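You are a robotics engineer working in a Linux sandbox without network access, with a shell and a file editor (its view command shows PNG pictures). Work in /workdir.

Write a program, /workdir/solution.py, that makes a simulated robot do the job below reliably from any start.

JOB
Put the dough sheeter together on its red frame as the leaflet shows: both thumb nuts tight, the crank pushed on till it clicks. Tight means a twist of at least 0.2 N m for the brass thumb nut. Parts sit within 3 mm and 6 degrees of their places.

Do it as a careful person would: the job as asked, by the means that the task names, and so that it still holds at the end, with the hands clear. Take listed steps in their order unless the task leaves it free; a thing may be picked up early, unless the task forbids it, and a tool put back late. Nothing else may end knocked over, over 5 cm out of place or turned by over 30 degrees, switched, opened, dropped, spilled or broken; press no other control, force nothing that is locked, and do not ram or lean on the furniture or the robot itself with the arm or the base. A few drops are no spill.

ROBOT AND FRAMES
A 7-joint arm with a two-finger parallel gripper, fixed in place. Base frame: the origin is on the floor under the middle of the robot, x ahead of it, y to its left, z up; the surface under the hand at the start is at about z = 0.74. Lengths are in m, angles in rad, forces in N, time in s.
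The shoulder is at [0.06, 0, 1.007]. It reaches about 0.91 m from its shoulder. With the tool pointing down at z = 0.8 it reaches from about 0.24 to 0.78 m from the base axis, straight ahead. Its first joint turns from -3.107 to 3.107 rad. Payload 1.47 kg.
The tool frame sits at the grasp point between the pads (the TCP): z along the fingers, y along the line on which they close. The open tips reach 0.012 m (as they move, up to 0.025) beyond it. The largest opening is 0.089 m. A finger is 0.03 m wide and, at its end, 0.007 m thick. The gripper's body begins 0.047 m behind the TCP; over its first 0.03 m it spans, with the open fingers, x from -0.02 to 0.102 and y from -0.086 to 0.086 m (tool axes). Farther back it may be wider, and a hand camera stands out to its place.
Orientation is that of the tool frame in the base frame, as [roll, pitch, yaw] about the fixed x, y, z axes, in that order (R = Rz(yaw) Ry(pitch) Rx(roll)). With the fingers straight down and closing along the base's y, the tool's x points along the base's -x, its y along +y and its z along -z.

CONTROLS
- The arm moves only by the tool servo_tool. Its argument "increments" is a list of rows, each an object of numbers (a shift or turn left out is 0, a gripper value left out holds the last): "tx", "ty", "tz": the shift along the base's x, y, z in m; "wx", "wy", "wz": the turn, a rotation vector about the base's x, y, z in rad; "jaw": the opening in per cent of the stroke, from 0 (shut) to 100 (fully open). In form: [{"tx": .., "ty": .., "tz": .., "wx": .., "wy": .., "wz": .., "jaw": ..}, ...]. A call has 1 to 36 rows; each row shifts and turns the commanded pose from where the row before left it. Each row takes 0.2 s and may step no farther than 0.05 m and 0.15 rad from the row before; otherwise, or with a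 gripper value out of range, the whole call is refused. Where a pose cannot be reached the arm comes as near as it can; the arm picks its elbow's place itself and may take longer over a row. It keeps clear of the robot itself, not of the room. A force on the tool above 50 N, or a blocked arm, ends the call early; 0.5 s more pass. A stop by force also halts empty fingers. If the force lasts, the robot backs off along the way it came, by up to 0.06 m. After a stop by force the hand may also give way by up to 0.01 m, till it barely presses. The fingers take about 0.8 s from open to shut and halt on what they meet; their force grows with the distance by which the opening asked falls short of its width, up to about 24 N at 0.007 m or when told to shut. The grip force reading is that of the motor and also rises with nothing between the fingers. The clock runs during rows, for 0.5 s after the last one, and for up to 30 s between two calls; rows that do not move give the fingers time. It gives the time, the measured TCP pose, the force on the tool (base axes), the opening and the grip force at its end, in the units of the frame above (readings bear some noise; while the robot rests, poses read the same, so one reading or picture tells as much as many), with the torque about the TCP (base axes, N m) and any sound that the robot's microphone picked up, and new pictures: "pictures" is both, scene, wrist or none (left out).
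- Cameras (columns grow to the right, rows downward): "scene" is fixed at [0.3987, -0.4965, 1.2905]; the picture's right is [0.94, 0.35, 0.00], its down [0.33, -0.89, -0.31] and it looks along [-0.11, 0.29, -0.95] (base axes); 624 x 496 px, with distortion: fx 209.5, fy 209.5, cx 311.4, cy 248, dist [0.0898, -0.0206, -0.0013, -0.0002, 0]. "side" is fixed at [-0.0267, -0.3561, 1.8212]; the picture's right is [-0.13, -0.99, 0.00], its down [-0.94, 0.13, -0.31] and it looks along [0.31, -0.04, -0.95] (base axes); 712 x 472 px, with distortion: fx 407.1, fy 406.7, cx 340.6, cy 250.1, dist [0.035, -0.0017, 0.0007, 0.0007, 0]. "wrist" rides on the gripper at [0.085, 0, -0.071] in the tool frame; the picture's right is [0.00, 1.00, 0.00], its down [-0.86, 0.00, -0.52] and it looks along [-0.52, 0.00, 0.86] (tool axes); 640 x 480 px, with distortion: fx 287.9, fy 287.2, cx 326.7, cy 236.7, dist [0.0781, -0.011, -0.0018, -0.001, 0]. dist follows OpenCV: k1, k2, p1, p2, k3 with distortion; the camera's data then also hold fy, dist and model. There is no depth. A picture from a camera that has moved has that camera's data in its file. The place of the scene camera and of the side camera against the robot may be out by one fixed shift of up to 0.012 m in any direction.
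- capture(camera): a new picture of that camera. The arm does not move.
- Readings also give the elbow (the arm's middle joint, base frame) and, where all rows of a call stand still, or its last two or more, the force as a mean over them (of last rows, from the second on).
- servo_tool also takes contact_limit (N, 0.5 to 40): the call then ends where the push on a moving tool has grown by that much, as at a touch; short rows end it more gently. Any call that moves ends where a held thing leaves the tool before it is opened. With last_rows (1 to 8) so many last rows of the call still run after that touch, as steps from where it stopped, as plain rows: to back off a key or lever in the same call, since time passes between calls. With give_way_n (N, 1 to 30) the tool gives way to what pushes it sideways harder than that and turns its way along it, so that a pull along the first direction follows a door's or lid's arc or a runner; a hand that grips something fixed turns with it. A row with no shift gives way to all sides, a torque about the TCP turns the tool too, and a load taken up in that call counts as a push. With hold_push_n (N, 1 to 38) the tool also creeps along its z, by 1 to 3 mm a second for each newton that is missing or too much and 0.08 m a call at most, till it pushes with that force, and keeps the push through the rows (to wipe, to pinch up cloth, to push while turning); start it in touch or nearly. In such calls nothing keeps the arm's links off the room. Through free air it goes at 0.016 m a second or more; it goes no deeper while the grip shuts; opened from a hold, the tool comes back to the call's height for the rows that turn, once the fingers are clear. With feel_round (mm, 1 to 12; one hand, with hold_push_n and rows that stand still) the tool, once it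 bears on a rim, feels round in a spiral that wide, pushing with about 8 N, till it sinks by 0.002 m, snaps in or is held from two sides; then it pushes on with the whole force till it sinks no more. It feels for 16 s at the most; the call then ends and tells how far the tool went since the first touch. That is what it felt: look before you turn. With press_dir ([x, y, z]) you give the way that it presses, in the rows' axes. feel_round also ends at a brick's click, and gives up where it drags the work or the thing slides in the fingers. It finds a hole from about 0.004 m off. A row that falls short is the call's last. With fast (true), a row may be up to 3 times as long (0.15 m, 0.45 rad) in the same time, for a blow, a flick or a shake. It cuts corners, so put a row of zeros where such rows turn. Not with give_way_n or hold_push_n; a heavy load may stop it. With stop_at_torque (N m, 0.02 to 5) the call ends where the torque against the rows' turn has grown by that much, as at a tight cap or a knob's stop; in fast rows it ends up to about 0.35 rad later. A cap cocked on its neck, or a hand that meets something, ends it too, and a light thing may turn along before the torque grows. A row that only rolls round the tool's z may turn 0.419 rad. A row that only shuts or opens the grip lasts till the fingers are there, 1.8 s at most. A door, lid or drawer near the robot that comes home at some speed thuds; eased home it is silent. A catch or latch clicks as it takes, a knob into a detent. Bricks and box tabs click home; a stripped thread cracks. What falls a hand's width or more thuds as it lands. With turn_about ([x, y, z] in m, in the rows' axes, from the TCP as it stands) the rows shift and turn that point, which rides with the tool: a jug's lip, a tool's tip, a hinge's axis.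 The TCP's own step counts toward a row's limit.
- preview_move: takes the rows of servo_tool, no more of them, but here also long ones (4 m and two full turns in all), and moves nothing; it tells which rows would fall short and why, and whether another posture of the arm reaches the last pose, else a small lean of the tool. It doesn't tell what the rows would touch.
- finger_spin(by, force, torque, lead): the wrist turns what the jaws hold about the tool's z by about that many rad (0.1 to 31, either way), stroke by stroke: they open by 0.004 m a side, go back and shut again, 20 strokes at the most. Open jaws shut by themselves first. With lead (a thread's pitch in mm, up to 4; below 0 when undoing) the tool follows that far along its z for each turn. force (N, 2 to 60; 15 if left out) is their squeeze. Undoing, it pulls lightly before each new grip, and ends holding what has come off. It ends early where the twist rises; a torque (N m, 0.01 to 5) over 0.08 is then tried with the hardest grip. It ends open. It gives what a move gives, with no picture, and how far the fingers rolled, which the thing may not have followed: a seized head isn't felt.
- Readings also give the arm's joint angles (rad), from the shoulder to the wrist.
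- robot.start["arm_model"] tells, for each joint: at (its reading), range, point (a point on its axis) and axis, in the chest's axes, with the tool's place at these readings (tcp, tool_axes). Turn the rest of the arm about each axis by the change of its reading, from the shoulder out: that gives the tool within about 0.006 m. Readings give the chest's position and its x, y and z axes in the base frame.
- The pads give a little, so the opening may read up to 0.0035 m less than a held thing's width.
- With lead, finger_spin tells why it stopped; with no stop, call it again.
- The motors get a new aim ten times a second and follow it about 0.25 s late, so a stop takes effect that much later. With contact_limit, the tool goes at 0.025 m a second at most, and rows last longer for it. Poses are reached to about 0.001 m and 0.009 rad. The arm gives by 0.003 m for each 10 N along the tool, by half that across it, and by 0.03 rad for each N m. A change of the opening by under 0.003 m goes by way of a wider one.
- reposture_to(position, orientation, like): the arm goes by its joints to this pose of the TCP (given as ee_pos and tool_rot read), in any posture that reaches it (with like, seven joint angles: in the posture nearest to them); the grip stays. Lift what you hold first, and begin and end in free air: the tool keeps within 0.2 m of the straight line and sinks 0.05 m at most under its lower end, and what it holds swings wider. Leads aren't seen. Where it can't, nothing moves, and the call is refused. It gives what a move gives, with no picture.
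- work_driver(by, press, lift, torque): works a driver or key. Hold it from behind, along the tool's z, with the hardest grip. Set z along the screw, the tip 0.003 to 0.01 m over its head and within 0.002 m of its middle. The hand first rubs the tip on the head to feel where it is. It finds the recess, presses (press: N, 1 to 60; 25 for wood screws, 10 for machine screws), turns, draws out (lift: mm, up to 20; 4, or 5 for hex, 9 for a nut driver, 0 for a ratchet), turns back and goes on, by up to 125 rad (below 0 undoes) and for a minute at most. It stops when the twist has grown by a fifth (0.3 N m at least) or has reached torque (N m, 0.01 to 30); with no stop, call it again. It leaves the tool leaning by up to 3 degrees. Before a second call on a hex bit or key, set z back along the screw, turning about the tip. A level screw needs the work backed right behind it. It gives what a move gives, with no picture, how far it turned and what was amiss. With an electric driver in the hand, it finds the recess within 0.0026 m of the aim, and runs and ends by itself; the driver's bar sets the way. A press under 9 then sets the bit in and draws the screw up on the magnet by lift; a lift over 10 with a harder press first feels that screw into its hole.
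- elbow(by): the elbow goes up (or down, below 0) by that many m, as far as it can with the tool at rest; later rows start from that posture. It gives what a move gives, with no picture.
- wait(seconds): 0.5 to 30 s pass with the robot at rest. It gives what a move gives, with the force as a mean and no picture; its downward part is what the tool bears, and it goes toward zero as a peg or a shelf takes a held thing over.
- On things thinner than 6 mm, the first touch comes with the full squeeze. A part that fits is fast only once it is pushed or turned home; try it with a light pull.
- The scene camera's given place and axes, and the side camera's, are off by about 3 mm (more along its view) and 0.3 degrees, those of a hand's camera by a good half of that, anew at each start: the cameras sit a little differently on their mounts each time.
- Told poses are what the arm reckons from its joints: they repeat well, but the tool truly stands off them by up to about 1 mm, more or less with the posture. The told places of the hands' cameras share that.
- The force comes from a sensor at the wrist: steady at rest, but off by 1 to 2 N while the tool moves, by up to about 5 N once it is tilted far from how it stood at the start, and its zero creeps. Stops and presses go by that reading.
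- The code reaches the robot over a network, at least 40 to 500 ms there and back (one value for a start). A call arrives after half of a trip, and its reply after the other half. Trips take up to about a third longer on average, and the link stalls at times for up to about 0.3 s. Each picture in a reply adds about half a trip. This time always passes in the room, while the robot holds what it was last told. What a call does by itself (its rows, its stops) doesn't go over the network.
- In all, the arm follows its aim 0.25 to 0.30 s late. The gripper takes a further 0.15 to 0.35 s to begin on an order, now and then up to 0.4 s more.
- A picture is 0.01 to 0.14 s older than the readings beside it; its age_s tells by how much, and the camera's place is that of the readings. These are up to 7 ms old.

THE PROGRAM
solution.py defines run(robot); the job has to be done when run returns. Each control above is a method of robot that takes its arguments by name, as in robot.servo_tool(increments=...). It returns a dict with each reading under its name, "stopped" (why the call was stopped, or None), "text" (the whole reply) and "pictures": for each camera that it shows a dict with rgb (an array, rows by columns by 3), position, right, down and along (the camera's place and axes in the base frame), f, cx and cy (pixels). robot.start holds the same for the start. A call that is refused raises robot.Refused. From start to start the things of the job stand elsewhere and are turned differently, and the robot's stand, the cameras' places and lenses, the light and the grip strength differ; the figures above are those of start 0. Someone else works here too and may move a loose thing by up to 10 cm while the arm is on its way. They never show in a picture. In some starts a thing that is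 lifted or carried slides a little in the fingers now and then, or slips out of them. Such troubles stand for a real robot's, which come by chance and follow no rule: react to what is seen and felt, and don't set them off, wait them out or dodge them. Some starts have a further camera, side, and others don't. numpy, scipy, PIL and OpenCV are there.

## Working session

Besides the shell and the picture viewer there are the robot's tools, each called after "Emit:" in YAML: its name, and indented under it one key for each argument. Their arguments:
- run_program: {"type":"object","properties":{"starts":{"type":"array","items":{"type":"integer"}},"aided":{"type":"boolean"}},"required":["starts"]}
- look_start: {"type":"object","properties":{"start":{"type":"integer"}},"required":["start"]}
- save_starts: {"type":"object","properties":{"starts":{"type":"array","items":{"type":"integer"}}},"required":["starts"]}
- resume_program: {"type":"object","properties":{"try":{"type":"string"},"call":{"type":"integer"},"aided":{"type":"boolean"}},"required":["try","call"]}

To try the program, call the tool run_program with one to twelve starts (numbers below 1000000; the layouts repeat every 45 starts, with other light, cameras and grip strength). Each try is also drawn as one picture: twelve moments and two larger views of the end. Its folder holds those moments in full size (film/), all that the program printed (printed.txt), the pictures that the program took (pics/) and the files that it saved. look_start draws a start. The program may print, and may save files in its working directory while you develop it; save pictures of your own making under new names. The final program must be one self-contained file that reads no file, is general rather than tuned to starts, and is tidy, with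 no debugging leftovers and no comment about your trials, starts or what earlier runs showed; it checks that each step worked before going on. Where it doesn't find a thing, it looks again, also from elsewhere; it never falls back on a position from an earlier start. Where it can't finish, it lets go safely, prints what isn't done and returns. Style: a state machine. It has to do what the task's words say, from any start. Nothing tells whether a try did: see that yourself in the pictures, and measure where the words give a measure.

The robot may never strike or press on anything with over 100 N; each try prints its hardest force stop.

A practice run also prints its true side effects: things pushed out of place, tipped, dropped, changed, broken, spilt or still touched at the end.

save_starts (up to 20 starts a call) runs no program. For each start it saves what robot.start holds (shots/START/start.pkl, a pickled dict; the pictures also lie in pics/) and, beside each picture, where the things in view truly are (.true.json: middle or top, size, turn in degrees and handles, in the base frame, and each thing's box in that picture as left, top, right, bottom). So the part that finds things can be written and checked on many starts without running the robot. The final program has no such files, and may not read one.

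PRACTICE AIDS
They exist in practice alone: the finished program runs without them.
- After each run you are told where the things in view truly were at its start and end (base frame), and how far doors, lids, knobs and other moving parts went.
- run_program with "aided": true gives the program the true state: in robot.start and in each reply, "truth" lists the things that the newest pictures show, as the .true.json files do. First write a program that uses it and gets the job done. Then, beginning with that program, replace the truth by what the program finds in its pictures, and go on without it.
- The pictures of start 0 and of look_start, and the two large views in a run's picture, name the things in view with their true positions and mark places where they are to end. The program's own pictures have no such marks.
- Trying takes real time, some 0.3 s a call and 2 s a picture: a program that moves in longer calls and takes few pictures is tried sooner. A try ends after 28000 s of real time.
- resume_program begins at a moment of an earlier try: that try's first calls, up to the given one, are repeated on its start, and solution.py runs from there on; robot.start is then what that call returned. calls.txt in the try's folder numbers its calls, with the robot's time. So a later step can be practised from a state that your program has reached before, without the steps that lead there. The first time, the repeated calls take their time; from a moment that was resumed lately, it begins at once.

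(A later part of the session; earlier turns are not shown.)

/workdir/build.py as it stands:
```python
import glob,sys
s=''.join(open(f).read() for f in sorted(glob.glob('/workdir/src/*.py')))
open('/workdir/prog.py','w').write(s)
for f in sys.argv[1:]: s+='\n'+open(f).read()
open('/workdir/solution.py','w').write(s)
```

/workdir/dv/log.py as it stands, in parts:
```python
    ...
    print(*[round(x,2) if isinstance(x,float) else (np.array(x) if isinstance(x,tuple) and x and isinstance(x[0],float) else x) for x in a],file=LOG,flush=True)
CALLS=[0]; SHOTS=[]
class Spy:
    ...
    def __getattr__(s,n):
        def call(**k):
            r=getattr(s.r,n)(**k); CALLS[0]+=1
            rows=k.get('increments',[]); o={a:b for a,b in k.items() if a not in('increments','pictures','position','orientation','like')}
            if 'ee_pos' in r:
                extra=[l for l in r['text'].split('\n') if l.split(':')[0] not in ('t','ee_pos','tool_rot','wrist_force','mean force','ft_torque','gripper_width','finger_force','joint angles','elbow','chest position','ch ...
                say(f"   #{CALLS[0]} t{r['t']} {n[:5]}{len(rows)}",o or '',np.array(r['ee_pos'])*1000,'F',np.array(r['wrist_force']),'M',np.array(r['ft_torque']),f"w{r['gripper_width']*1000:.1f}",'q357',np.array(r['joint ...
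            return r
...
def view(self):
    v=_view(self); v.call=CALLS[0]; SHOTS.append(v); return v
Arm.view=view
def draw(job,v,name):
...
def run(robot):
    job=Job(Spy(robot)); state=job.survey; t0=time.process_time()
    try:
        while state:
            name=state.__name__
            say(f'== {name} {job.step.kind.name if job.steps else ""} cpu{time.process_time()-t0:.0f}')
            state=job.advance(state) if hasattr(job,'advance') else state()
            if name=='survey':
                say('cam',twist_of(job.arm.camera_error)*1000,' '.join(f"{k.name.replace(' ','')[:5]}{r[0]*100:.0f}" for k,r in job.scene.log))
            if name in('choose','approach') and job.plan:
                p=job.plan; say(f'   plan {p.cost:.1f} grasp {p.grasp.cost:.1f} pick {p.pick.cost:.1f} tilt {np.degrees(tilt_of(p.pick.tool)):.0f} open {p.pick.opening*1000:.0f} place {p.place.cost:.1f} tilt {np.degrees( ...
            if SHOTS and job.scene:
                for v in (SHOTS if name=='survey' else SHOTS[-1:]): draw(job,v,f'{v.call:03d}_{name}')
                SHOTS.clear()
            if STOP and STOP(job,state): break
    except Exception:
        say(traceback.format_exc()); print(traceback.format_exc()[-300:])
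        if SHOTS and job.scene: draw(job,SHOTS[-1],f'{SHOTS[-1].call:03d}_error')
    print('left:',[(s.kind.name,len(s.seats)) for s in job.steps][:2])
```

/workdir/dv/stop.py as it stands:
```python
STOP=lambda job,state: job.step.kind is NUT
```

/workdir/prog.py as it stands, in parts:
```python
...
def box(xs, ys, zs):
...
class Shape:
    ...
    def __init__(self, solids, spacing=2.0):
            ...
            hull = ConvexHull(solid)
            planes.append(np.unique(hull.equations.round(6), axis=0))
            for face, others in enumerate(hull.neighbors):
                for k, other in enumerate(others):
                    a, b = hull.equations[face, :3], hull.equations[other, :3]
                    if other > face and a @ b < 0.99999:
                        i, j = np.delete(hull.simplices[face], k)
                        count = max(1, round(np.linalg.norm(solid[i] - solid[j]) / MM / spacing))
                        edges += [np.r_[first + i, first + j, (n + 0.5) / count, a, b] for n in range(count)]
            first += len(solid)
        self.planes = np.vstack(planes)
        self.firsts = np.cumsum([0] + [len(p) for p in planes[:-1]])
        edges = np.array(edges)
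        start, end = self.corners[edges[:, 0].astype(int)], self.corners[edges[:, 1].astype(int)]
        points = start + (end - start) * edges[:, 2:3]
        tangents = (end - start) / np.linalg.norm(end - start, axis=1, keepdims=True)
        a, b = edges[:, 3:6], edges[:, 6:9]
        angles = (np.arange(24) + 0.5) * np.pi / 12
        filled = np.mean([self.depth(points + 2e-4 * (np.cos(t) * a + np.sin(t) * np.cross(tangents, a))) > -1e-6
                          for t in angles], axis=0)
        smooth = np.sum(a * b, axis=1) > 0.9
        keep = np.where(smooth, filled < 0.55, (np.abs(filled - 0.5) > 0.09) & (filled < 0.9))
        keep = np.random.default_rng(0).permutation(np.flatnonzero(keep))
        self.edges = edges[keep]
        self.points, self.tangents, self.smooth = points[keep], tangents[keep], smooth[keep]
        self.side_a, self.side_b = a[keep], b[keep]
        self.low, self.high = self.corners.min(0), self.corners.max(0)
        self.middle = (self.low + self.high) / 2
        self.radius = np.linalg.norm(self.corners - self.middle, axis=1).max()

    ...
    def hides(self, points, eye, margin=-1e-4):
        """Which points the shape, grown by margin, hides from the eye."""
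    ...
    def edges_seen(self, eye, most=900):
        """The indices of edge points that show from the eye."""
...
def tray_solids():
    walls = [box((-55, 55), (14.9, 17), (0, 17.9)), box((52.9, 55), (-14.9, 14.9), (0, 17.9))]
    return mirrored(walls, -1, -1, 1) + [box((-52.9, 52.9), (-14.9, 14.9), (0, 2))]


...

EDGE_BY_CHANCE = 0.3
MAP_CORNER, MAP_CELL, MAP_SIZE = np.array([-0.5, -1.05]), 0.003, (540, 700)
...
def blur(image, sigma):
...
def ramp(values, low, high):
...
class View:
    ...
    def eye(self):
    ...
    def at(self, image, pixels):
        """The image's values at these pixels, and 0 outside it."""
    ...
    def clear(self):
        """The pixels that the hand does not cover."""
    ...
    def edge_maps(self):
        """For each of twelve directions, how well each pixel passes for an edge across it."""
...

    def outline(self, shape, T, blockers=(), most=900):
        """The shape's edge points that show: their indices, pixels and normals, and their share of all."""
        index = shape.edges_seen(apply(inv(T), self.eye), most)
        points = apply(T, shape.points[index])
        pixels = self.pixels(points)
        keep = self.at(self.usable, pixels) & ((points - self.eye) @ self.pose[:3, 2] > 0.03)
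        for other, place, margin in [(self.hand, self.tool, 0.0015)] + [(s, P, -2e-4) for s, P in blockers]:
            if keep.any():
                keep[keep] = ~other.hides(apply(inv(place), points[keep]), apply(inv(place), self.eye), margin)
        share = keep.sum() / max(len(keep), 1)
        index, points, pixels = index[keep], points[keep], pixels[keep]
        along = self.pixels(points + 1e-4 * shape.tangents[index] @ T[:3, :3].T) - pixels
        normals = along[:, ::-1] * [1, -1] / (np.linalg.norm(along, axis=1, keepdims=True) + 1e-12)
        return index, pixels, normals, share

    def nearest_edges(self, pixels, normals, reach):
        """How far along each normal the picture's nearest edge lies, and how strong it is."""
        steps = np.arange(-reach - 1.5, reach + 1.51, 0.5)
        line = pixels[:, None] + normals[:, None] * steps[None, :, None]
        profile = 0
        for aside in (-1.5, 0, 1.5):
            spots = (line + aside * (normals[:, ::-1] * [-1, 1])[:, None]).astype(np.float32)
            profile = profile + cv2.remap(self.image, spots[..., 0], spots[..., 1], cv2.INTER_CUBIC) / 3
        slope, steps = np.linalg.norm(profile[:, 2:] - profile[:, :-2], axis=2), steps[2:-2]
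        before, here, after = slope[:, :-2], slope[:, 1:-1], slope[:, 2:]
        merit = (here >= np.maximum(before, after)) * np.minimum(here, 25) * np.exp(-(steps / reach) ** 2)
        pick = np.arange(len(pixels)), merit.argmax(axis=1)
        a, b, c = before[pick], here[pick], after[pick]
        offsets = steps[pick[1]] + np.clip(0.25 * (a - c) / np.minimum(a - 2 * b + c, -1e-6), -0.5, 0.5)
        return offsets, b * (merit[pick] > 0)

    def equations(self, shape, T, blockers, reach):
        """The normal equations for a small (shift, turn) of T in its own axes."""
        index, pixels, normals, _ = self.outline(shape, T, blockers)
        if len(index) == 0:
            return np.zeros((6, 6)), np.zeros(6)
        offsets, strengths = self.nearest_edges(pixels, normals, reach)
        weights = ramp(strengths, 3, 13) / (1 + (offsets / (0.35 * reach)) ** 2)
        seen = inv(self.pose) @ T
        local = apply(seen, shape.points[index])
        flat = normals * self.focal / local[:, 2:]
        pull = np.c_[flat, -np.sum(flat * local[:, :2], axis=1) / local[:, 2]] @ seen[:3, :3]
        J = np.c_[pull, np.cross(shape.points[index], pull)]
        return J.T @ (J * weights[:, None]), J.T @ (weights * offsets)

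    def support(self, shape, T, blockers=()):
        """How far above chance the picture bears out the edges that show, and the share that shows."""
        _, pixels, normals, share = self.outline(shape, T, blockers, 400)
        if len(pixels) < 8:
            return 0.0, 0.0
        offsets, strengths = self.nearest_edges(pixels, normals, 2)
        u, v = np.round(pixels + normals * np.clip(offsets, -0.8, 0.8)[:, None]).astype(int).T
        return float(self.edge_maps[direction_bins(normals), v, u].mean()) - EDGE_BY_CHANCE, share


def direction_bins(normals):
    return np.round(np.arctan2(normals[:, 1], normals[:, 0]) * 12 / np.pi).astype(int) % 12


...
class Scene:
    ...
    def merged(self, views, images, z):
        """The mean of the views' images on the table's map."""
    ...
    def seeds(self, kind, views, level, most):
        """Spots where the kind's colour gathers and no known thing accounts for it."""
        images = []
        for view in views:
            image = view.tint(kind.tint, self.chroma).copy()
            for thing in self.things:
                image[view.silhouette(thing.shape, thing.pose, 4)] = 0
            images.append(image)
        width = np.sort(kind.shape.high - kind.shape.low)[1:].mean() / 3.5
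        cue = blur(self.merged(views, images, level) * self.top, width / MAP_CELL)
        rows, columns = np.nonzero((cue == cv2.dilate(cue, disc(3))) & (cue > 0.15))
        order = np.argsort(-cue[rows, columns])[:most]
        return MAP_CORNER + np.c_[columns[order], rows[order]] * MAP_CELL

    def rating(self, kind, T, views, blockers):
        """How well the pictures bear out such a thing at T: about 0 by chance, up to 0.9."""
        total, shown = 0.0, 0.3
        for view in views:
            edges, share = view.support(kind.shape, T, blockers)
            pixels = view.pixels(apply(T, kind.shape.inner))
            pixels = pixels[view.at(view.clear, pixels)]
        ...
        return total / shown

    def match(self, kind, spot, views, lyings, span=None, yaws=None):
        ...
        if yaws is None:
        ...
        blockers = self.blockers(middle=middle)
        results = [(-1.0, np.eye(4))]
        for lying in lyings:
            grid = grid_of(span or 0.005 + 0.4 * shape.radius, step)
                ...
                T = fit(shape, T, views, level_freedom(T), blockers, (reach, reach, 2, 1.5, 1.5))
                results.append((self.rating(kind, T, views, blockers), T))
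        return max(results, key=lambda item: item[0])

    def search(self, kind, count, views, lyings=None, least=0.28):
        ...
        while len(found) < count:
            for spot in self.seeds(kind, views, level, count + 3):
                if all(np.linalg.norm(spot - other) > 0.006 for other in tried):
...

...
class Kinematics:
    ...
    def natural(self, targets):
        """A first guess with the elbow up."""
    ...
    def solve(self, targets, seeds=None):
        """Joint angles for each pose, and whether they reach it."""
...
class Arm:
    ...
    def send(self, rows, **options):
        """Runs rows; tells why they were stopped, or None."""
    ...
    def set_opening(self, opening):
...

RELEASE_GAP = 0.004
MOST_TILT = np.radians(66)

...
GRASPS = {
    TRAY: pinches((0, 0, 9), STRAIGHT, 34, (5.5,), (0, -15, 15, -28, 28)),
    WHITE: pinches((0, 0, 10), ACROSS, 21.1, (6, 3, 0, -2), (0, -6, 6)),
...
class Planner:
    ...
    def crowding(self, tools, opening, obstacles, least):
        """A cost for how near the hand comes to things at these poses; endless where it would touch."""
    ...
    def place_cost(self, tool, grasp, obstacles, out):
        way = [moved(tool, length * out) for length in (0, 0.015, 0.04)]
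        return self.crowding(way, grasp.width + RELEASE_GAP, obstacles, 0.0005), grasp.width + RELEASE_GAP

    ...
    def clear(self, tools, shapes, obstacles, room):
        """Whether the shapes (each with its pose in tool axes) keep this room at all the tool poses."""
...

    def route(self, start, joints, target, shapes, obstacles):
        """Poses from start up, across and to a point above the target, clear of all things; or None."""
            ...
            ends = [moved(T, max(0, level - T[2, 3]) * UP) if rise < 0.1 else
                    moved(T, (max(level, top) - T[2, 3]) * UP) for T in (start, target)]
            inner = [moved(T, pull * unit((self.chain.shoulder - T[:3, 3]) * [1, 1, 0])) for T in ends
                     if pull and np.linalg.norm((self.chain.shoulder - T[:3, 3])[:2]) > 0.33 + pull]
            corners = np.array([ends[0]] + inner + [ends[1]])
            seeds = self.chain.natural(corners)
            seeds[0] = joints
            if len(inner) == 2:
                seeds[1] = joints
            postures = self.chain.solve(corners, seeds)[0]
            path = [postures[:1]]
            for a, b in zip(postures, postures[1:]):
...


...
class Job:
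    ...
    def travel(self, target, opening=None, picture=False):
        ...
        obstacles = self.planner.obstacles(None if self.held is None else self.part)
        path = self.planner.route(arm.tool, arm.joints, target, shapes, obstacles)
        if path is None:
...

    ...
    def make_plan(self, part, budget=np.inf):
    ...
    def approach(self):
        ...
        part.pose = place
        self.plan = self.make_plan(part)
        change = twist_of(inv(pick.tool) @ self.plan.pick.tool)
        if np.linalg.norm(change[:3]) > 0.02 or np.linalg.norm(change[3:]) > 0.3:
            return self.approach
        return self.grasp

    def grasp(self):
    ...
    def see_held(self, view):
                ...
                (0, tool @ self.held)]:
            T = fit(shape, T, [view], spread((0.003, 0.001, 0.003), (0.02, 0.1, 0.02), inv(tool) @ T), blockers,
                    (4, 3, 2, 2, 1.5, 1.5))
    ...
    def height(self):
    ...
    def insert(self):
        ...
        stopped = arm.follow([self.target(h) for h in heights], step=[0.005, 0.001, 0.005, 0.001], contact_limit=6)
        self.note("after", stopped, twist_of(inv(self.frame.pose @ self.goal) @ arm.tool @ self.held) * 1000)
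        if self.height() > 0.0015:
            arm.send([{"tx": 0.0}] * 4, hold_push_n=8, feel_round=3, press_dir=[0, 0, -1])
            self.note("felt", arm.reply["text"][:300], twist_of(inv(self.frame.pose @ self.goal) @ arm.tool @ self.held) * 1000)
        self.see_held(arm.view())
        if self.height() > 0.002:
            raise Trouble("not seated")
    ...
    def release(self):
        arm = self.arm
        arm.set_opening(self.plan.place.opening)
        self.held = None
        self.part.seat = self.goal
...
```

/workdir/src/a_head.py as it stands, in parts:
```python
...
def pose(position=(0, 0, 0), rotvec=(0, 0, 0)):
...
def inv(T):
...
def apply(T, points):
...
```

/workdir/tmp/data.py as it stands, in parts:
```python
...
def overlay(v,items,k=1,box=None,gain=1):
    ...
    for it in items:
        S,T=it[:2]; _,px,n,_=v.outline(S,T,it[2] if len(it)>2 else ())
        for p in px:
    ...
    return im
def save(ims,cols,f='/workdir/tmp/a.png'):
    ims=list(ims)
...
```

```bash
cd /workdir; ls runs/008_start1; cut -c1-330 runs/008_start1/log.txt | tail -n +9 | head -60; grep -v '#' runs/008_start2/log.txt | cut -c1-250 | head -30
```

```text
calls.txt
film
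film.png
log.txt
pics
printed.txt
solution.py
v_003_survey.jpg
v_004_survey.jpg
v_005_survey.jpg
v_006_survey.jpg
v_007_survey.jpg
v_008_survey.jpg
v_009_survey.jpg
v_010_survey.jpg
v_011_survey.jpg
v_013_approach.jpg
v_020_align.jpg
v_024_insert.jpg
v_026_check.jpg
v_028_error.jpg
   #8 t16.1 servo7  [ 241.2  498.  1099.6] F [ 0.5 -0.5 -0.3] M [0.08 0.06 0.03] w88.7 q357 [ 1.02  0.45 -0.31] PIC 
   #9 t25.4 servo27  [560.1 -47.  949.9] F [ 0.5 -0.4 -0.2] M [0.07 0.06 0.  ] w88.7 q357 [ 0.76 -0.13  1.98] PIC 
   #10 t29.4 servo17  [560.6 -46.7 950.9] F [ 0.1 -0.4  0. ] M [0.05 0.02 0.  ] w88.7 q357 [ 0.95 -0.18  0.14] PIC 
   #11 t33.5 servo17  [560.7 -46.2 949. ] F [ 0.5 -0.5  0. ] M [0.07 0.07 0.  ] w88.7 q357 [ 1.3  -0.41 -1.6 ] PIC 
cam [-0.38 -1.6   5.55 -2.    2.62 -3.4 ] frame33 leafl62 topbr59 crumb56 blueb51 blueb43 thumb56 thumb50 short51 short41 longd13 rolle31 feedt59 feedt42 crank54 white52 white50 white45 white41
== choose crumb tray cpu37
   plan 3.0 grasp 1.3 pick 0.9 tilt 0 open 50 place 0.9 tilt 0
== approach crumb tray cpu37
   #12 t67.5 servo13  [ 396.9 -185.2  875.7] F [ 0.2 -0.3 -0.3] M [0.03 0.03 0.  ] w49.9 q357 [ 1.81 -0.79 -1.61]  
   #13 t68.7 servo3  [ 397.  -184.7  815.3] F [ 0.  -0.7  0.5] M [0.1 0.  0. ] w49.9 q357 [ 1.57 -0.9  -1.55] PIC 
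   look 0.51 [ 1.2   2.39  0.02  0.15 -0.1   0.78]
   plan 3.0 grasp 1.3 pick 0.9 tilt 0 open 50 place 0.9 tilt 0
== grasp crumb tray cpu38
   #14 t70.4 servo1  [ 395.5 -184.   795.3] F [ 0.5 -0.5  0.2] M [0.07 0.07 0.  ] w49.9 q357 [ 1.48 -0.95 -1.53]  
   #15 t72.2 servo6 {'contact_limit': 8} [ 394.9 -184.4  767.7] F [ 0.4 -0.5  0.1] M [0.07 0.06 0.  ] w49.9 q357 [ 1.33 -1.03 -1.49]  
   #16 t73.9 servo1  [ 394.8 -184.2  767.5] F [ 0.2 -0.2  0. ] M [0.02 0.02 0.  ] w34.7 q357 [ 1.33 -1.03 -1.48]  
   #17 t75.2 servo3  [ 395.  -184.8  807.5] F [ 0.4 -0.5  0. ] M [0.07 0.05 0.  ] w34.7 q357 [ 1.53 -0.91 -1.55]  
== carry crumb tray cpu38
   #18 t82.7 servo34  [ 559.9  -75.6 1035.9] F [ 0.2 -0.7 -0.2] M [ 0.09  0.02 -0.01] w34.7 q357 [ 0.78 -0.1   1.49] PIC 
== align crumb tray cpu38
   held 0.45 [-1.19 -0.43  0.96 26.74 -2.94  1.17]
   frame [0.48 0.8 ] [-2.87 -0.16 -0.03 -2.29 -1.24 -0.95]
   miss [  2.95  -0.3  243.87 -21.53  -2.49   3.99]
   #19 t91.0 servo36 {'contact_limit': 8} [559.3 -79.2 855.7] F [ 0.4 -0.3 -0.1] M [0.04 0.06 0.  ] w34.7 q357 [ 0.73 -0.31  1.63]  
   #20 t94.5 servo14 {'contact_limit': 8} [559.8 -79.7 790.4] F [ 0.3 -0.9 -0.5] M [0.11 0.04 0.  ] w34.7 q357 [ 0.66 -0.44  1.72] PIC 
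   held 0.48 [ 0.4  -0.15 -1.4  12.13 -5.18  0.45]
   frame [0.6  0.46] [-0.17 -0.34 -0.01 -0.51 -2.37 -2.89]
   miss [-0.05  0.42 -0.17 -9.17  3.15  6.4 ]
   #21 t95.9 servo2 {'contact_limit': 8} [558.9 -80.2 790.4] F [ 0.8 -0.4 -0.2] M [0.04 0.11 0.01] w34.7 q357 [ 0.65 -0.44  1.73]  
== insert crumb tray cpu39
   before [-0.56  0.33 11.38 -2.15  1.65 -2.68]
   #22 t99.6 servo15 {'contact_limit': 6} [560.3 -79.6 780.9] F [ 0.1 -0.3  1.2] M [0.21 0.03 0.03] w34.7 q357 [ 0.64 -0.45  1.73]  stopped in row 15: the force on the tool changed by as much as was asked; the commanded pose now lies on the row's line, as far along as the tool got
   after stopped in row 15: the force on the tool changed by as much as was asked; the commanded pose now lies on the row's line, as far along as the tool got [ 0.15 -0.78  2.01  4.86 -3.35  0.26]
   #23 t116.8 servo4 {'hold_push_n': 8, 'feel_round': 3, 'press_dir': [0, 0, -1]} [559.7 -80.6 780.4] F [ 4.5 -0.1  3. ] M [ 0.15 -0.09 -0.53] w34.7 q357 [ 0.59 -0.43  1.68]  the tool went since the first touch: [-0.0008, -0.0008, -0.0004]
   felt t: 116.8
ee_pos: [0.5597, -0.0806, 0.7804]
tool_rot: [3.128, -0.007, -1.538]
wrist_force: [4.5, -0.1, 3.0]
mean force: [-1.24, -1.47, 7.06]
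ft_torque: [0.15, -0.09, -0.53]
gripper_width: 0.0347
finger_force: 27.5
joint angles: [-0.723, 0.49, 0.586, 2.068, -0.426, 0.714, 1.677]
elbow: [0.212, -0.095, [ -0.96  -0.01   1.4  -23.08   1.16  32.5 ]
   #24 t117.6 servo1  [559.7 -80.6 780.4] F [ 6.1 -0.5  0.8] M [-0.01 -0.13 -0.52] w34.7 q357 [ 0.59 -0.43  1.68] PIC 
   held 0.5 [-0.08  0.35  0.    4.64 -2.98  3.58]
== release crumb tray cpu40
   #25 t119.6 servo1  [559.6 -80.4 780.3] F [ 0.3 -0.6 -0.1] M [0.09 0.04 0.  ] w38.1 q357 [ 0.58 -0.42  1.68]  
   #26 t122.4 servo11  [555.9 -80.7 922. ] F [ 0.1 -0.7 -0.3] M [0.1 0.  0. ] w38.1 q357 [ 0.69 -0.17  1.46] PIC 
== check crumb tray cpu40
   frame [0.56 0.85] [0.43 0.1  0.02 0.29 2.17 2.69]
   check [0.59 0.98] [ -2.01   0.24   5.39 -10.19  37.11  23.81]
== choose crumb tray cpu40
   plan 1.7 grasp 0.7 pick 0.0 tilt 0 open 37 place 1.0 tilt 0
== approach white block cpu43
   #27 t128.6 servo10  [ 316.6 -196.   958.6] F [ 0.4 -0.3  0. ] M [0.03 0.05 0.  ] w38.1 q357 [0.26 0.14 0.17]  
   #28 t130.2 servo5  [ 315.6 -196.6  819.2] F [ 0.  -0.2  0. ] M [ 0.02 -0.01  0.  ] w38.1 q357 [0.3  0.11 0.21] PIC 
   look 0.58 [   0.27   -1.68   19.92 3141.4     6.27   -0.08]
Traceback (most recent call last):
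  File "solution.py", line 1414, in run
== survey crumb tray cpu0
cam [ 0.28 -0.82  2.28 -2.9   4.07  1.37] frame42 leafl52 topbr61 crumb62 blueb50 blueb44 thumb68 thumb68 short44 short45 longd14 rolle33 feedt60 feedt31 crank52
== choose crumb tray cpu32
   plan 2.1 grasp 1.3 pick 0.0 tilt 0 open 50 place 0.9 tilt 0
== approach crumb tray cpu32
   look 0.44 [ -1.12  -1.24  -0.06  -0.25  -0.47 -25.17]
   plan 2.1 grasp 1.3 pick 0.0 tilt 0 open 50 place 0.9 tilt 0
== grasp crumb tray cpu33
== carry crumb tray cpu33
== align crumb tray cpu33
   held 0.48 [-0.91  0.35  0.81 18.01 40.55 -0.75]
   frame [0.6  0.61] [-0.63 -0.06  0.06  0.43 -1.03  1.03]
   miss [  3.25  -1.02 144.43 -19.02 -32.8    5.56]
   held 0.45 [ 0.81 -0.   -0.04  2.51 -2.92  2.06]
   frame [0.56 0.47] [-0.2  -0.48 -0.41  0.51 -2.96 -2.46]
   miss [ -1.95  -1.69  -0.51  -9.13 -10.8   -0.94]
== insert crumb tray cpu34
   before [-0.71 -0.1  12.   -4.89  5.18 -0.53]
   after stopped in row 14: the force on the tool changed by as much as was asked; the commanded pose now lies on the row's line, as far along as the tool got [ 0.16  0.41  1.42 -2.89  2.18 -0.62]
   held 0.48 [-0.09 -0.07 -0.33  2.7   2.42 -1.36]
== release crumb tray cpu34
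== check crumb tray cpu34
   frame [0.56 0.92] [ 0.14  0.31  0.13 -0.05  2.24  2.03]
   check [0.54 0.98] [  1.42   0.17   3.08  37.75 -26.63   4.47]
== choose crumb tray cpu35
Traceback (most recent call last):
  File "solution.py", line 1414, in run
    state=job.advance(state) if hasattr(job,'advance') else state()
                                                            ~~~~~^^
  File "solution.py", line 1242, in choose
```

```bash
cd /workdir; cat > m.py <<'E'
import sys,cv2,numpy as np,glob
# m.py run cols [crop=x0,y0,x1,y1] [k=scale] names...
run=sys.argv[1]; cols=int(sys.argv[2]); crop=None; k=1; ims=[]
for a in sys.argv[3:]:
    if a.startswith('crop='): crop=list(map(int,a[5:].split(','))); continue
    if a.startswith('k='): k=float(a[2:]); continue
    if a.startswith('run='): run=a[4:]; continue
    fs=sorted(glob.glob(f'/workdir/runs/{run}*/'+(f'v_{a}*.jpg' if a[0]!='p' else f'pics/{a[1:]}*wrist.png')))
    for f in fs:
        im=cv2.imread(f)
        if crop: im=im[crop[1]:crop[3],crop[0]:crop[2]]
        im=cv2.resize(im,None,fx=k,fy=k,interpolation=cv2.INTER_CUBIC if k>1 else cv2.INTER_AREA)
        if crop or a[0]=='p': cv2.putText(im,f.split('/')[-1][:9],(5,20),0,0.6,(0,255,255),2)
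        ims.append(im)
while len(ims)%cols: ims.append(ims[0]*0)
cv2.imwrite('/workdir/tmp/a.png',np.vstack([np.hstack(ims[i:i+cols]) for i in range(0,len(ims),cols)]))
E
python3 m.py 008_start1 3 009 010 020 026 028 run=008_start2 011
```

```text
(no output)
```

View /workdir/tmp/a.png

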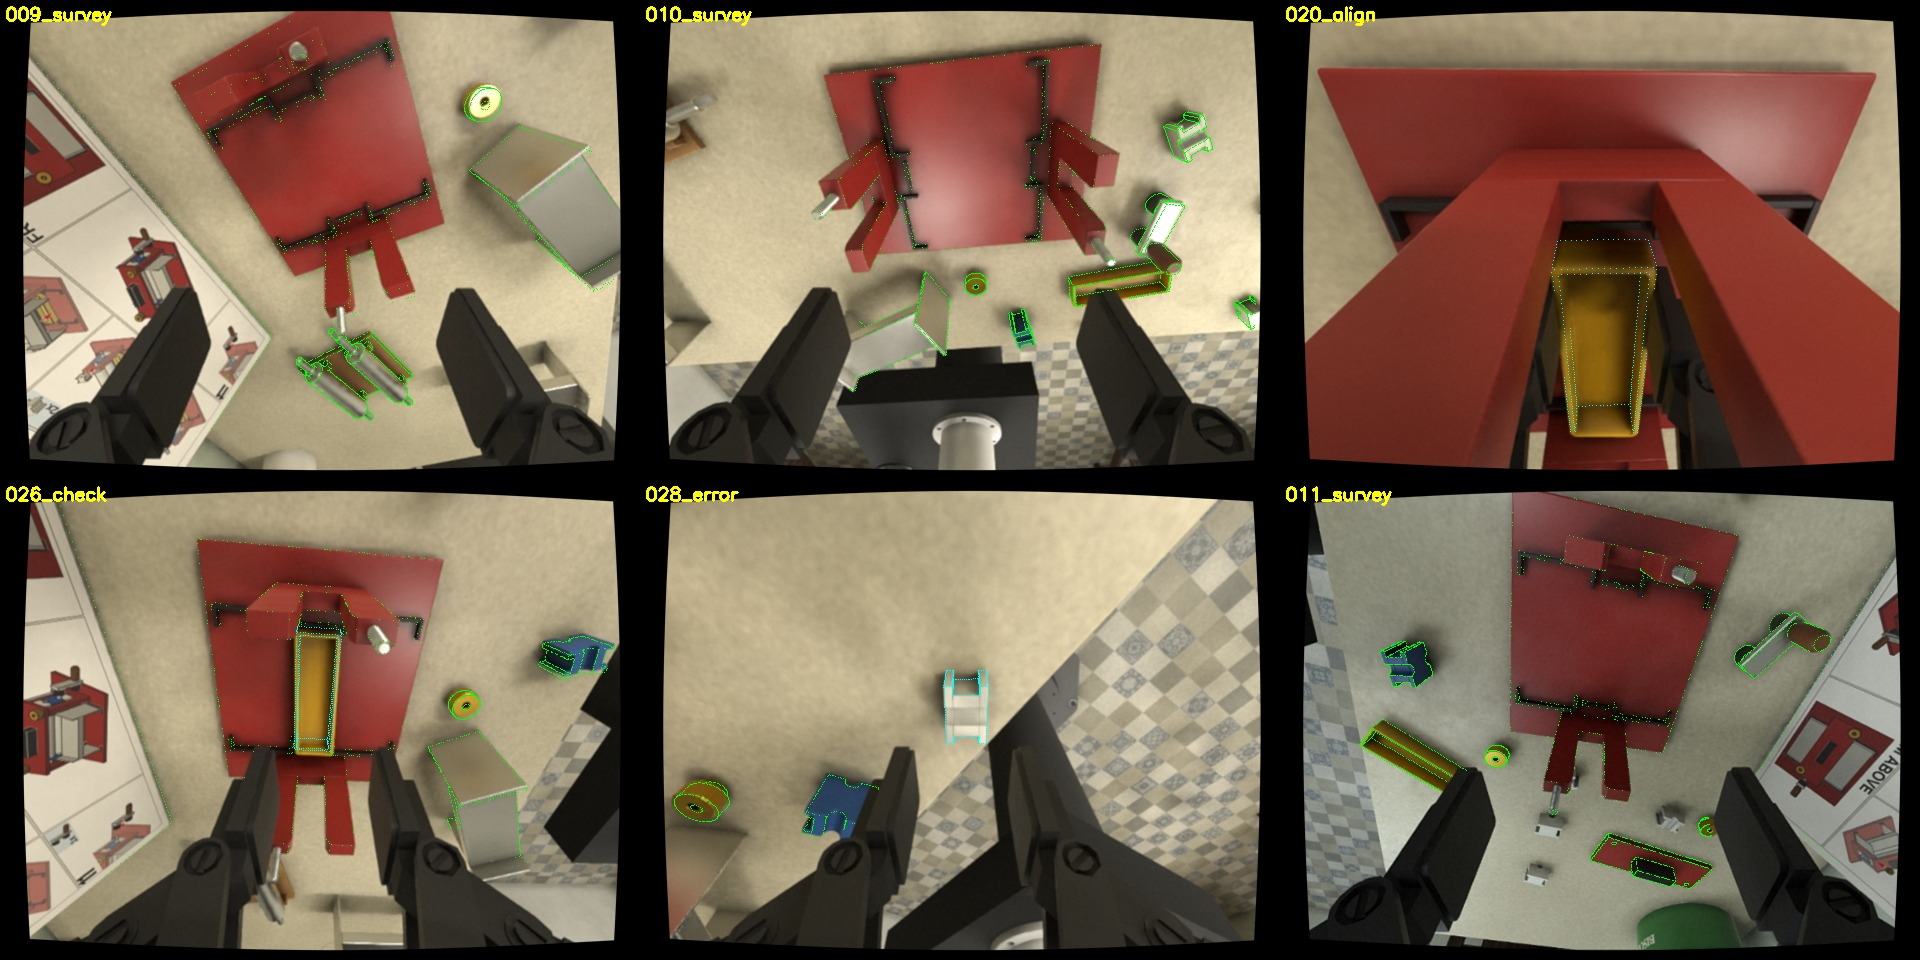

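```bash
cd /workdir; python3 - <<'E'
def sub(f,a,b,n=1):
    s=open(f).read(); assert a in s,(f,a); open(f,'w').write(s.replace(a,b))
open('ed.py','w').write('''def sub(f,a,b):
    f='/workdir/src/'+f+'.py' if '.' not in f else f
    s=open(f).read(); assert a in s,(f,a); open(f,'w').write(s.replace(a,b))
def cut(f,a,b,new):
    f='/workdir/src/'+f+'.py' if '.' not in f else f
    s=open(f).read(); i=s.index(a); j=s.index(b,i) if b else len(s); open(f,'w').write(s[:i]+new+s[j:])
''')
from ed import *
sub('c_models','''[box((-55, 55), (14.9, 17), (0, 17.9)), box((52.9, 55), (-14.9, 14.9), (0, 17.9))]''','''[box((-55.3, 55.3), (14.9, 17.3), (0, 17.9)), box((52.9, 55.3), (-14.9, 14.9), (0, 17.9))]''')
sub('g_plan','STRAIGHT, 34,','STRAIGHT, 34.7,')
sub('b_shape','''        self.edges = edges[keep]
''','''        self.lengths = (2 * np.linalg.norm(end - start, axis=1) * edges[:, 9])[keep]
        self.edges = edges[keep]
''')
sub('b_shape','(n + 0.5) / count, a, b] for n in range(count)]','(n + 0.5) / count, a, b, 0.5 / count]\n                                  for n in range(count)]')
cut('d_vision','    def outline(','    def nearest_edges','''    def outline(self, shape, T, blockers=(), most=900):
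        """The shape's edge points that show in the picture."""
        index = shape.edges_seen(apply(inv(T), self.eye), most)
        points = apply(T, shape.points[index])
        pixels = self.pixels(points)
        keep = self.at(self.usable, pixels) & ((points - self.eye) @ self.pose[:3, 2] > 0.03)
        for other, place, margin in [(self.hand, self.tool, 0.0015)] + [(s, P, -2e-4) for s, P in blockers]:
            if keep.any():
                keep[keep] = ~other.hides(apply(inv(place), points[keep]), apply(inv(place), self.eye), margin)
        share = keep.sum() / max(len(keep), 1)
        index, points, pixels = index[keep], points[keep], pixels[keep]
        along = self.pixels(points + shape.lengths[index, None] * shape.tangents[index] @ T[:3, :3].T) - pixels
        lengths = np.linalg.norm(along, axis=1) + 1e-9
        return Outline(index, pixels, along[:, ::-1] * [1, -1] / lengths[:, None], np.minimum(lengths / 4, 1), share)

''')
sub('d_vision','EDGE_BY_CHANCE = 0.3','Outline = collections.namedtuple("Outline", "index pixels normals weights share")\nSupport = collections.namedtuple("Support", "rating share amount")\n\nEDGE_BY_CHANCE = 0.3')
sub('d_vision','index, pixels, normals, _ = self.outline','index, pixels, normals, weights, _ = self.outline')
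sub('d_vision','weights = ramp(strengths, 3, 13) /','weights = weights * ramp(strengths, 3, 13) /')
cut('d_vision','    def support(','def direction_bins','''    def support(self, shape, T, blockers=()):
        """How far above chance the picture bears out the edges that show, their share of all, and their amount."""
        _, pixels, normals, weights, share = self.outline(shape, T, blockers)
        if len(pixels) < 8:
            return Support(0.0, 0.0, 0.0)
        offsets, _ = self.nearest_edges(pixels, normals, 2)
        u, v = np.round(pixels + normals * np.clip(offsets, -0.8, 0.8)[:, None]).astype(int).T
        found = np.average(self.edge_maps[direction_bins(normals), v, u], weights=weights)
        return Support(float(found) - EDGE_BY_CHANCE, share, weights.sum())


''')
sub('e_scene','edges, share = view.support','edges, share, _ = view.support')
sub('e_scene','''        results = [(-1.0, np.eye(4))]
''','''        results = [(-np.inf, -1.0, np.eye(4))]
''')
sub('e_scene','''                results.append((self.rating(kind, T, views, blockers), T))
        return max(results, key=lambda item: item[0])
''','''                supports = [view.support(shape, T, blockers) for view in views]
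                results.append((sum(s.rating * s.amount for s in supports), self.rating(kind, T, views, blockers), T))
        top = max(rating for _, rating, _ in results)
        return max((item for item in results if item[1] > top - 0.15), key=lambda item: item[0])[1:]
''')
sub('e_scene','''        cue = blur(self.merged(views, images, level) * self.top, width / MAP_CELL)
''','''        cue = self.merged(views, images, level)
        cue = (blur(cue * self.top, width / MAP_CELL) - 0.8 * blur(cue, 2.5 * width / MAP_CELL)) * self.top
''')
sub('e_scene','(cue > 0.15))','(cue > 0.08))')
sub('e_scene','count + 3)','count + 4)')
sub('g_plan','''            corners = np.array([ends[0]] + inner + [ends[1]])
            seeds = self.chain.natural(corners)
            seeds[0] = joints
            if len(inner) == 2:
                seeds[1] = joints
            postures = self.chain.solve(corners, seeds)[0]
''','''            postures = self.chain.solve([ends[0]] + inner + [ends[1]])[0]
''')
sub('g_plan','start, joints, target','start, target')
sub('h_job','arm.tool, arm.joints, target','arm.tool, target')
sub('g_plan','''        return self.crowding(way, grasp.width + RELEASE_GAP, obstacles, 0.0005), grasp.width + RELEASE_GAP''','''        return min((self.crowding(way, grasp.width + spare, obstacles, 0.0005) + cost, grasp.width + spare)
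                   for spare, cost in ((0.014, 0), (0.008, 0.3), (0.004, 0.8)))''')
sub('g_plan','RELEASE_GAP = 0.004\n','')
sub('h_job','(0.003, 0.001, 0.003), (0.02, 0.1, 0.02)','(0.002, 0.0005, 0.002), (0.003, 0.05, 0.003)')
sub('h_job','if self.height() > 0.0015:','if self.height() > 0.003:')
sub('h_job','if self.height() > 0.002:','if self.height() > 0.003:')
sub('h_job','''arm.reply["text"][:300], ''','')
sub('h_job','''        arm.set_opening(self.plan.place.opening)
''','''        arm.send([{"tx": 0.0}] * 3, give_way_n=2)
        arm.set_opening(self.plan.place.opening)
''')
sub('h_job','''        self.plan = self.make_plan(part)
''','''        self.plan = self.make_plan(part)
        if not self.plan:
            return self.choose
''')
sub('/workdir/dv/log.py','''v.call=CALLS[0]; SHOTS.append(v); return v''','''v.call=CALLS[0]; SHOTS.append(v)
    DUMP.append(dict(call=v.call,pic=self.reply['pictures']['wrist'],tool=self.tool,opening=self.opening)); return v''')
sub('/workdir/dv/log.py','CALLS=[0];','DUMP=[]; CALLS=[0];')
sub('/workdir/dv/log.py','''                SHOTS.clear()
''','''                SHOTS.clear()
                DUMP[-1].update(state=name,err=job.arm.camera_error,things=[(t.kind.name,t.pose,t.seat,t is job.part) for t in job.scene.things],held=job.held,grasp=job.plan and tuple(job.plan.grasp))
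''')
sub('/workdir/dv/log.py',"    print('left:'","    pickle.dump(DUMP,open('dump.pkl','wb'))\n    print('left:'")
sub('/workdir/dv/log.py',"""'q357',np.array(r['joint angles'])[2::2],""","""'q357',np.array(r['joint angles'])[2::2],'el',round(r['elbow'][2],2),""")
sub('/workdir/dv/log.py',"""' | '.join(extra)[:400]""","""' | '.join(extra).replace('the force on the tool changed by as much as was asked; the commanded pose now lies on the row\\'s line, as far along as the tool got','TOUCH')[:400]""")
sub('/workdir/dv/log.py',"print(traceback.format_exc()[-300:])","print(traceback.format_exc()[-100:])")
sub('/workdir/tmp/data.py',"_,px,n,_=v.outline(S,T,it[2] if len(it)>2 else ())","px=v.outline(S,T,it[2] if len(it)>2 else ())[1]")
sub('h_job','self.note("after", stopped,','self.note("after",')
E
python3 build.py dv/stop.py dv/log.py
cd tmp; export OMP_NUM_THREADS=1; (python3 t5.py 1 2 9  > o1.txt 2>&1 &  python3 t5.py 11 12 6 > o2.txt 2>&1; wait); cat o1.txt o2.txt
```

```text
1 [ 0.8  1.6  6.9 -1.3  2.7 -1.6] frame34/-9 leafl56 topbr61/61 crumb53/-26 blueb54/49 blueb49 thumb55/46 thumb46 short51/21 short41/21 longd2/-8 rolle39 feedt57/55 feedt55/18 crank56/28 white58/58 white58/54 white54/54 white54/52 18  44 s
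2 [ 0.2 -0.1  2.1  0.1  2.6 -0.2] frame51/-23 leafl58 topbr61/61 crumb60/-14 blueb56/50 blueb50 thumb72/71 thumb71/-8 short56/17 short47/17 longd10/-7 rolle32 feedt58/37 feedt37/5 crank56/11 white58/53 white53/53 white53/52 white52/28 18  37 s
9 [ 0.1 -0.3  3.1 -0.1  0.7 -0.1] frame51/-15 leafl50 topbr62/62 crumb43/-5 blueb54/45 blueb45 thumb69/56 thumb56/-22 short53/19 short44/19 longd17/-13 rolle35 feedt59/44 feedt44/13 crank58/18 white55/55 white55/49 white49/49 white49/47 18  34 s
11 [ 0.2 -1.1  0.7 -0.2  4.4 -0.2] frame53/-15 leafl48 topbr58/58 crumb56/-10 blueb50/44 blueb44 thumb61/60 thumb60 short36/16 short48/16 longd1/-2 rolle35 feedt56/55 feedt55/54 crank61/18 white58/55 white55/55 white55/53 white53/51 18  48 s
12 [ 0.9 -0.5 -4.7 -0.9  2.2 -2.3] frame34/-21 leafl51 topbr62/60 crumb57/-14 blueb50/48 blueb48 thumb63/62 thumb62 short50/18 short40/18 longd10/-7 rolle32 feedt62/57 feedt57/16 crank62/18 white58/56 white56/56 white56/48 white48/36 18  39 s
6 [ 0.6  0.1 -2.5 -0.8  3.8 -1.1] frame47/-25 leafl61 topbr61/61 crumb53/-9 blueb51/46 blueb46 thumb62/62 thumb62 short45/15 short32/15 longd4/-12 rolle30 feedt52/49 feedt49/5 crank54/15 white53/48 white48/47 white47/47 white47/44 18  31 s
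```

Emit:
run_program:
  starts: [1,2]

```text
start 1: the program ran to its end; ended at 120 s after 32 calls; force stops 0; side effects: none; picture: runs/009_start1/film.png
truly, at the start (base frame, m): sheeter frame middle [0.558, -0.05, 0.81], turned -90.0 degrees; crumb tray middle [0.399, -0.214, 0.749], turned 97.0 degrees; long drive roller middle [0.615, 0.248, 0.763], turned 13.0 degrees; short roller middle [0.682, 0.275, 0.763], turned 13.0 degrees; white bearing block middle [0.569, -0.245, 0.75], turned 117.0 degrees; white bearing block middle [0.489, -0.366, 0.75], turned -110.0 degrees; blue gap block middle [0.341, -0.098, 0.756], turned 105.0 degrees; feed table middle [0.382, 0.061, 0.781], turned 115.0 degrees; white bearing block middle [0.318, -0.202, 0.75], turned 36.0 degrees; white bearing block middle [0.337, -0.392, 0.75], turned -60.0 degrees; blue gap block middle [0.628, -0.48, 0.756], turned -101.0 degrees; feed table middle [0.441, 0.341, 0.781], turned 177.0 degrees; top bridge middle [0.666, -0.376, 0.755], turned 11.0 degrees; brass thumb nut middle [0.378, -0.517, 0.748], turned 165.0 degrees; brass thumb nut middle [0.418, -0.045, 0.748], turned -50.0 degrees; crank middle [0.482, -0.235, 0.771], turned 170.0 degrees
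truly, at the end (base frame, m): sheeter frame middle [0.558, -0.05, 0.81], turned -90.0 degrees; crumb tray middle [0.558, -0.051, 0.761], turned -90.0 degrees; long drive roller middle [0.615, 0.248, 0.763], turned 13.0 degrees; short roller middle [0.682, 0.275, 0.763], turned 13.0 degrees; white bearing block middle [0.569, -0.245, 0.75], turned 117.0 degrees; white bearing block middle [0.489, -0.366, 0.75], turned -110.0 degrees; blue gap block middle [0.341, -0.098, 0.756], turned 105.0 degrees; feed table middle [0.382, 0.061, 0.781], turned 115.0 degrees; white bearing block middle [0.505, -0.036, 0.762], turned -23.0 degrees; white bearing block middle [0.337, -0.392, 0.75], turned -60.0 degrees; blue gap block middle [0.628, -0.48, 0.756], turned -101.0 degrees; feed table middle [0.441, 0.341, 0.781], turned 177.0 degrees; top bridge middle [0.666, -0.376, 0.755], turned 11.0 degrees; brass thumb nut middle [0.378, -0.517, 0.748], turned 165.0 degrees; brass thumb nut middle [0.418, -0.045, 0.748], turned -50.0 degrees; crank middle [0.482, -0.235, 0.771], turned 170.0 degrees
rouble: stopped in row 15: the held thing left the tool; the commanded pose is now the measured one

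left: [('white block', 2), ('long drive roller', 1)]

start 2: the program ran to its end; ended at 141 s after 37 calls; force stops 1, the hardest at 50 N; side effects: sheeter low is still touched; picture: runs/009_start2/film.png
truly, at the start (base frame, m): sheeter frame middle [0.487, -0.024, 0.81], turned -84.0 degrees; crumb tray middle [0.308, -0.214, 0.749], turned 150.0 degrees; long drive roller middle [0.523, 0.228, 0.763], turned -31.0 degrees; short roller middle [0.59, 0.2, 0.763], turned -31.0 degrees; white bearing block middle [0.638, -0.232, 0.75], turned -102.0 degrees; white bearing block middle [0.48, -0.289, 0.75], turned -93.0 degrees; blue gap block middle [0.31, -0.086, 0.756], turned -166.0 degrees; feed table middle [0.355, 0.203, 0.781], turned -75.0 degrees; white bearing block middle [0.482, -0.197, 0.75], turned -66.0 degrees; white bearing block middle [0.482, -0.414, 0.75], turned -101.0 degrees; blue gap block middle [0.288, -0.456, 0.756], turned -32.0 degrees; feed table middle [0.505, 0.447, 0.781], turned -37.0 degrees; top bridge middle [0.655, -0.344, 0.755], turned 170.0 degrees; brass thumb nut middle [0.697, -0.233, 0.748], turned -1.0 degrees; brass thumb nut middle [0.399, -0.182, 0.748], turned -21.0 degrees; crank middle [0.632, 0.023, 0.771], turned 67.0 degrees
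truly, at the end (base frame, m): sheeter frame middle [0.487, -0.024, 0.81], turned -84.0 degrees; crumb tray middle [0.488, -0.025, 0.761], turned 95.0 degrees; long drive roller middle [0.523, 0.228, 0.763], turned -31.0 degrees; short roller middle [0.59, 0.2, 0.763], turned -31.0 degrees; white bearing block middle [0.479, 0.055, 0.806], turned -86.0 degrees; white bearing block middle [0.48, -0.289, 0.75], turned -93.0 degrees; blue gap block middle [0.31, -0.086, 0.756], turned -166.0 degrees; feed table middle [0.355, 0.203, 0.781], turned -75.0 degrees; white bearing block middle [0.482, -0.197, 0.75], turned -66.0 degrees; white bearing block middle [0.482, -0.414, 0.75], turned -101.0 degrees; blue gap block middle [0.288, -0.456, 0.756], turned -32.0 degrees; feed table middle [0.505, 0.447, 0.781], turned -37.0 degrees; top bridge middle [0.655, -0.344, 0.755], turned 170.0 degrees; brass thumb nut middle [0.697, -0.233, 0.748], turned -1.0 degrees; brass thumb nut middle [0.399, -0.182, 0.748], turned -21.0 degrees; crank middle [0.632, 0.023, 0.771], turned 67.0 degrees
 "solution.py", line 1357, in insert
    raise Trouble("not seated")
<run_path>.Trouble: not seated

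left: [('white block', 2), ('long drive roller', 1)]
```

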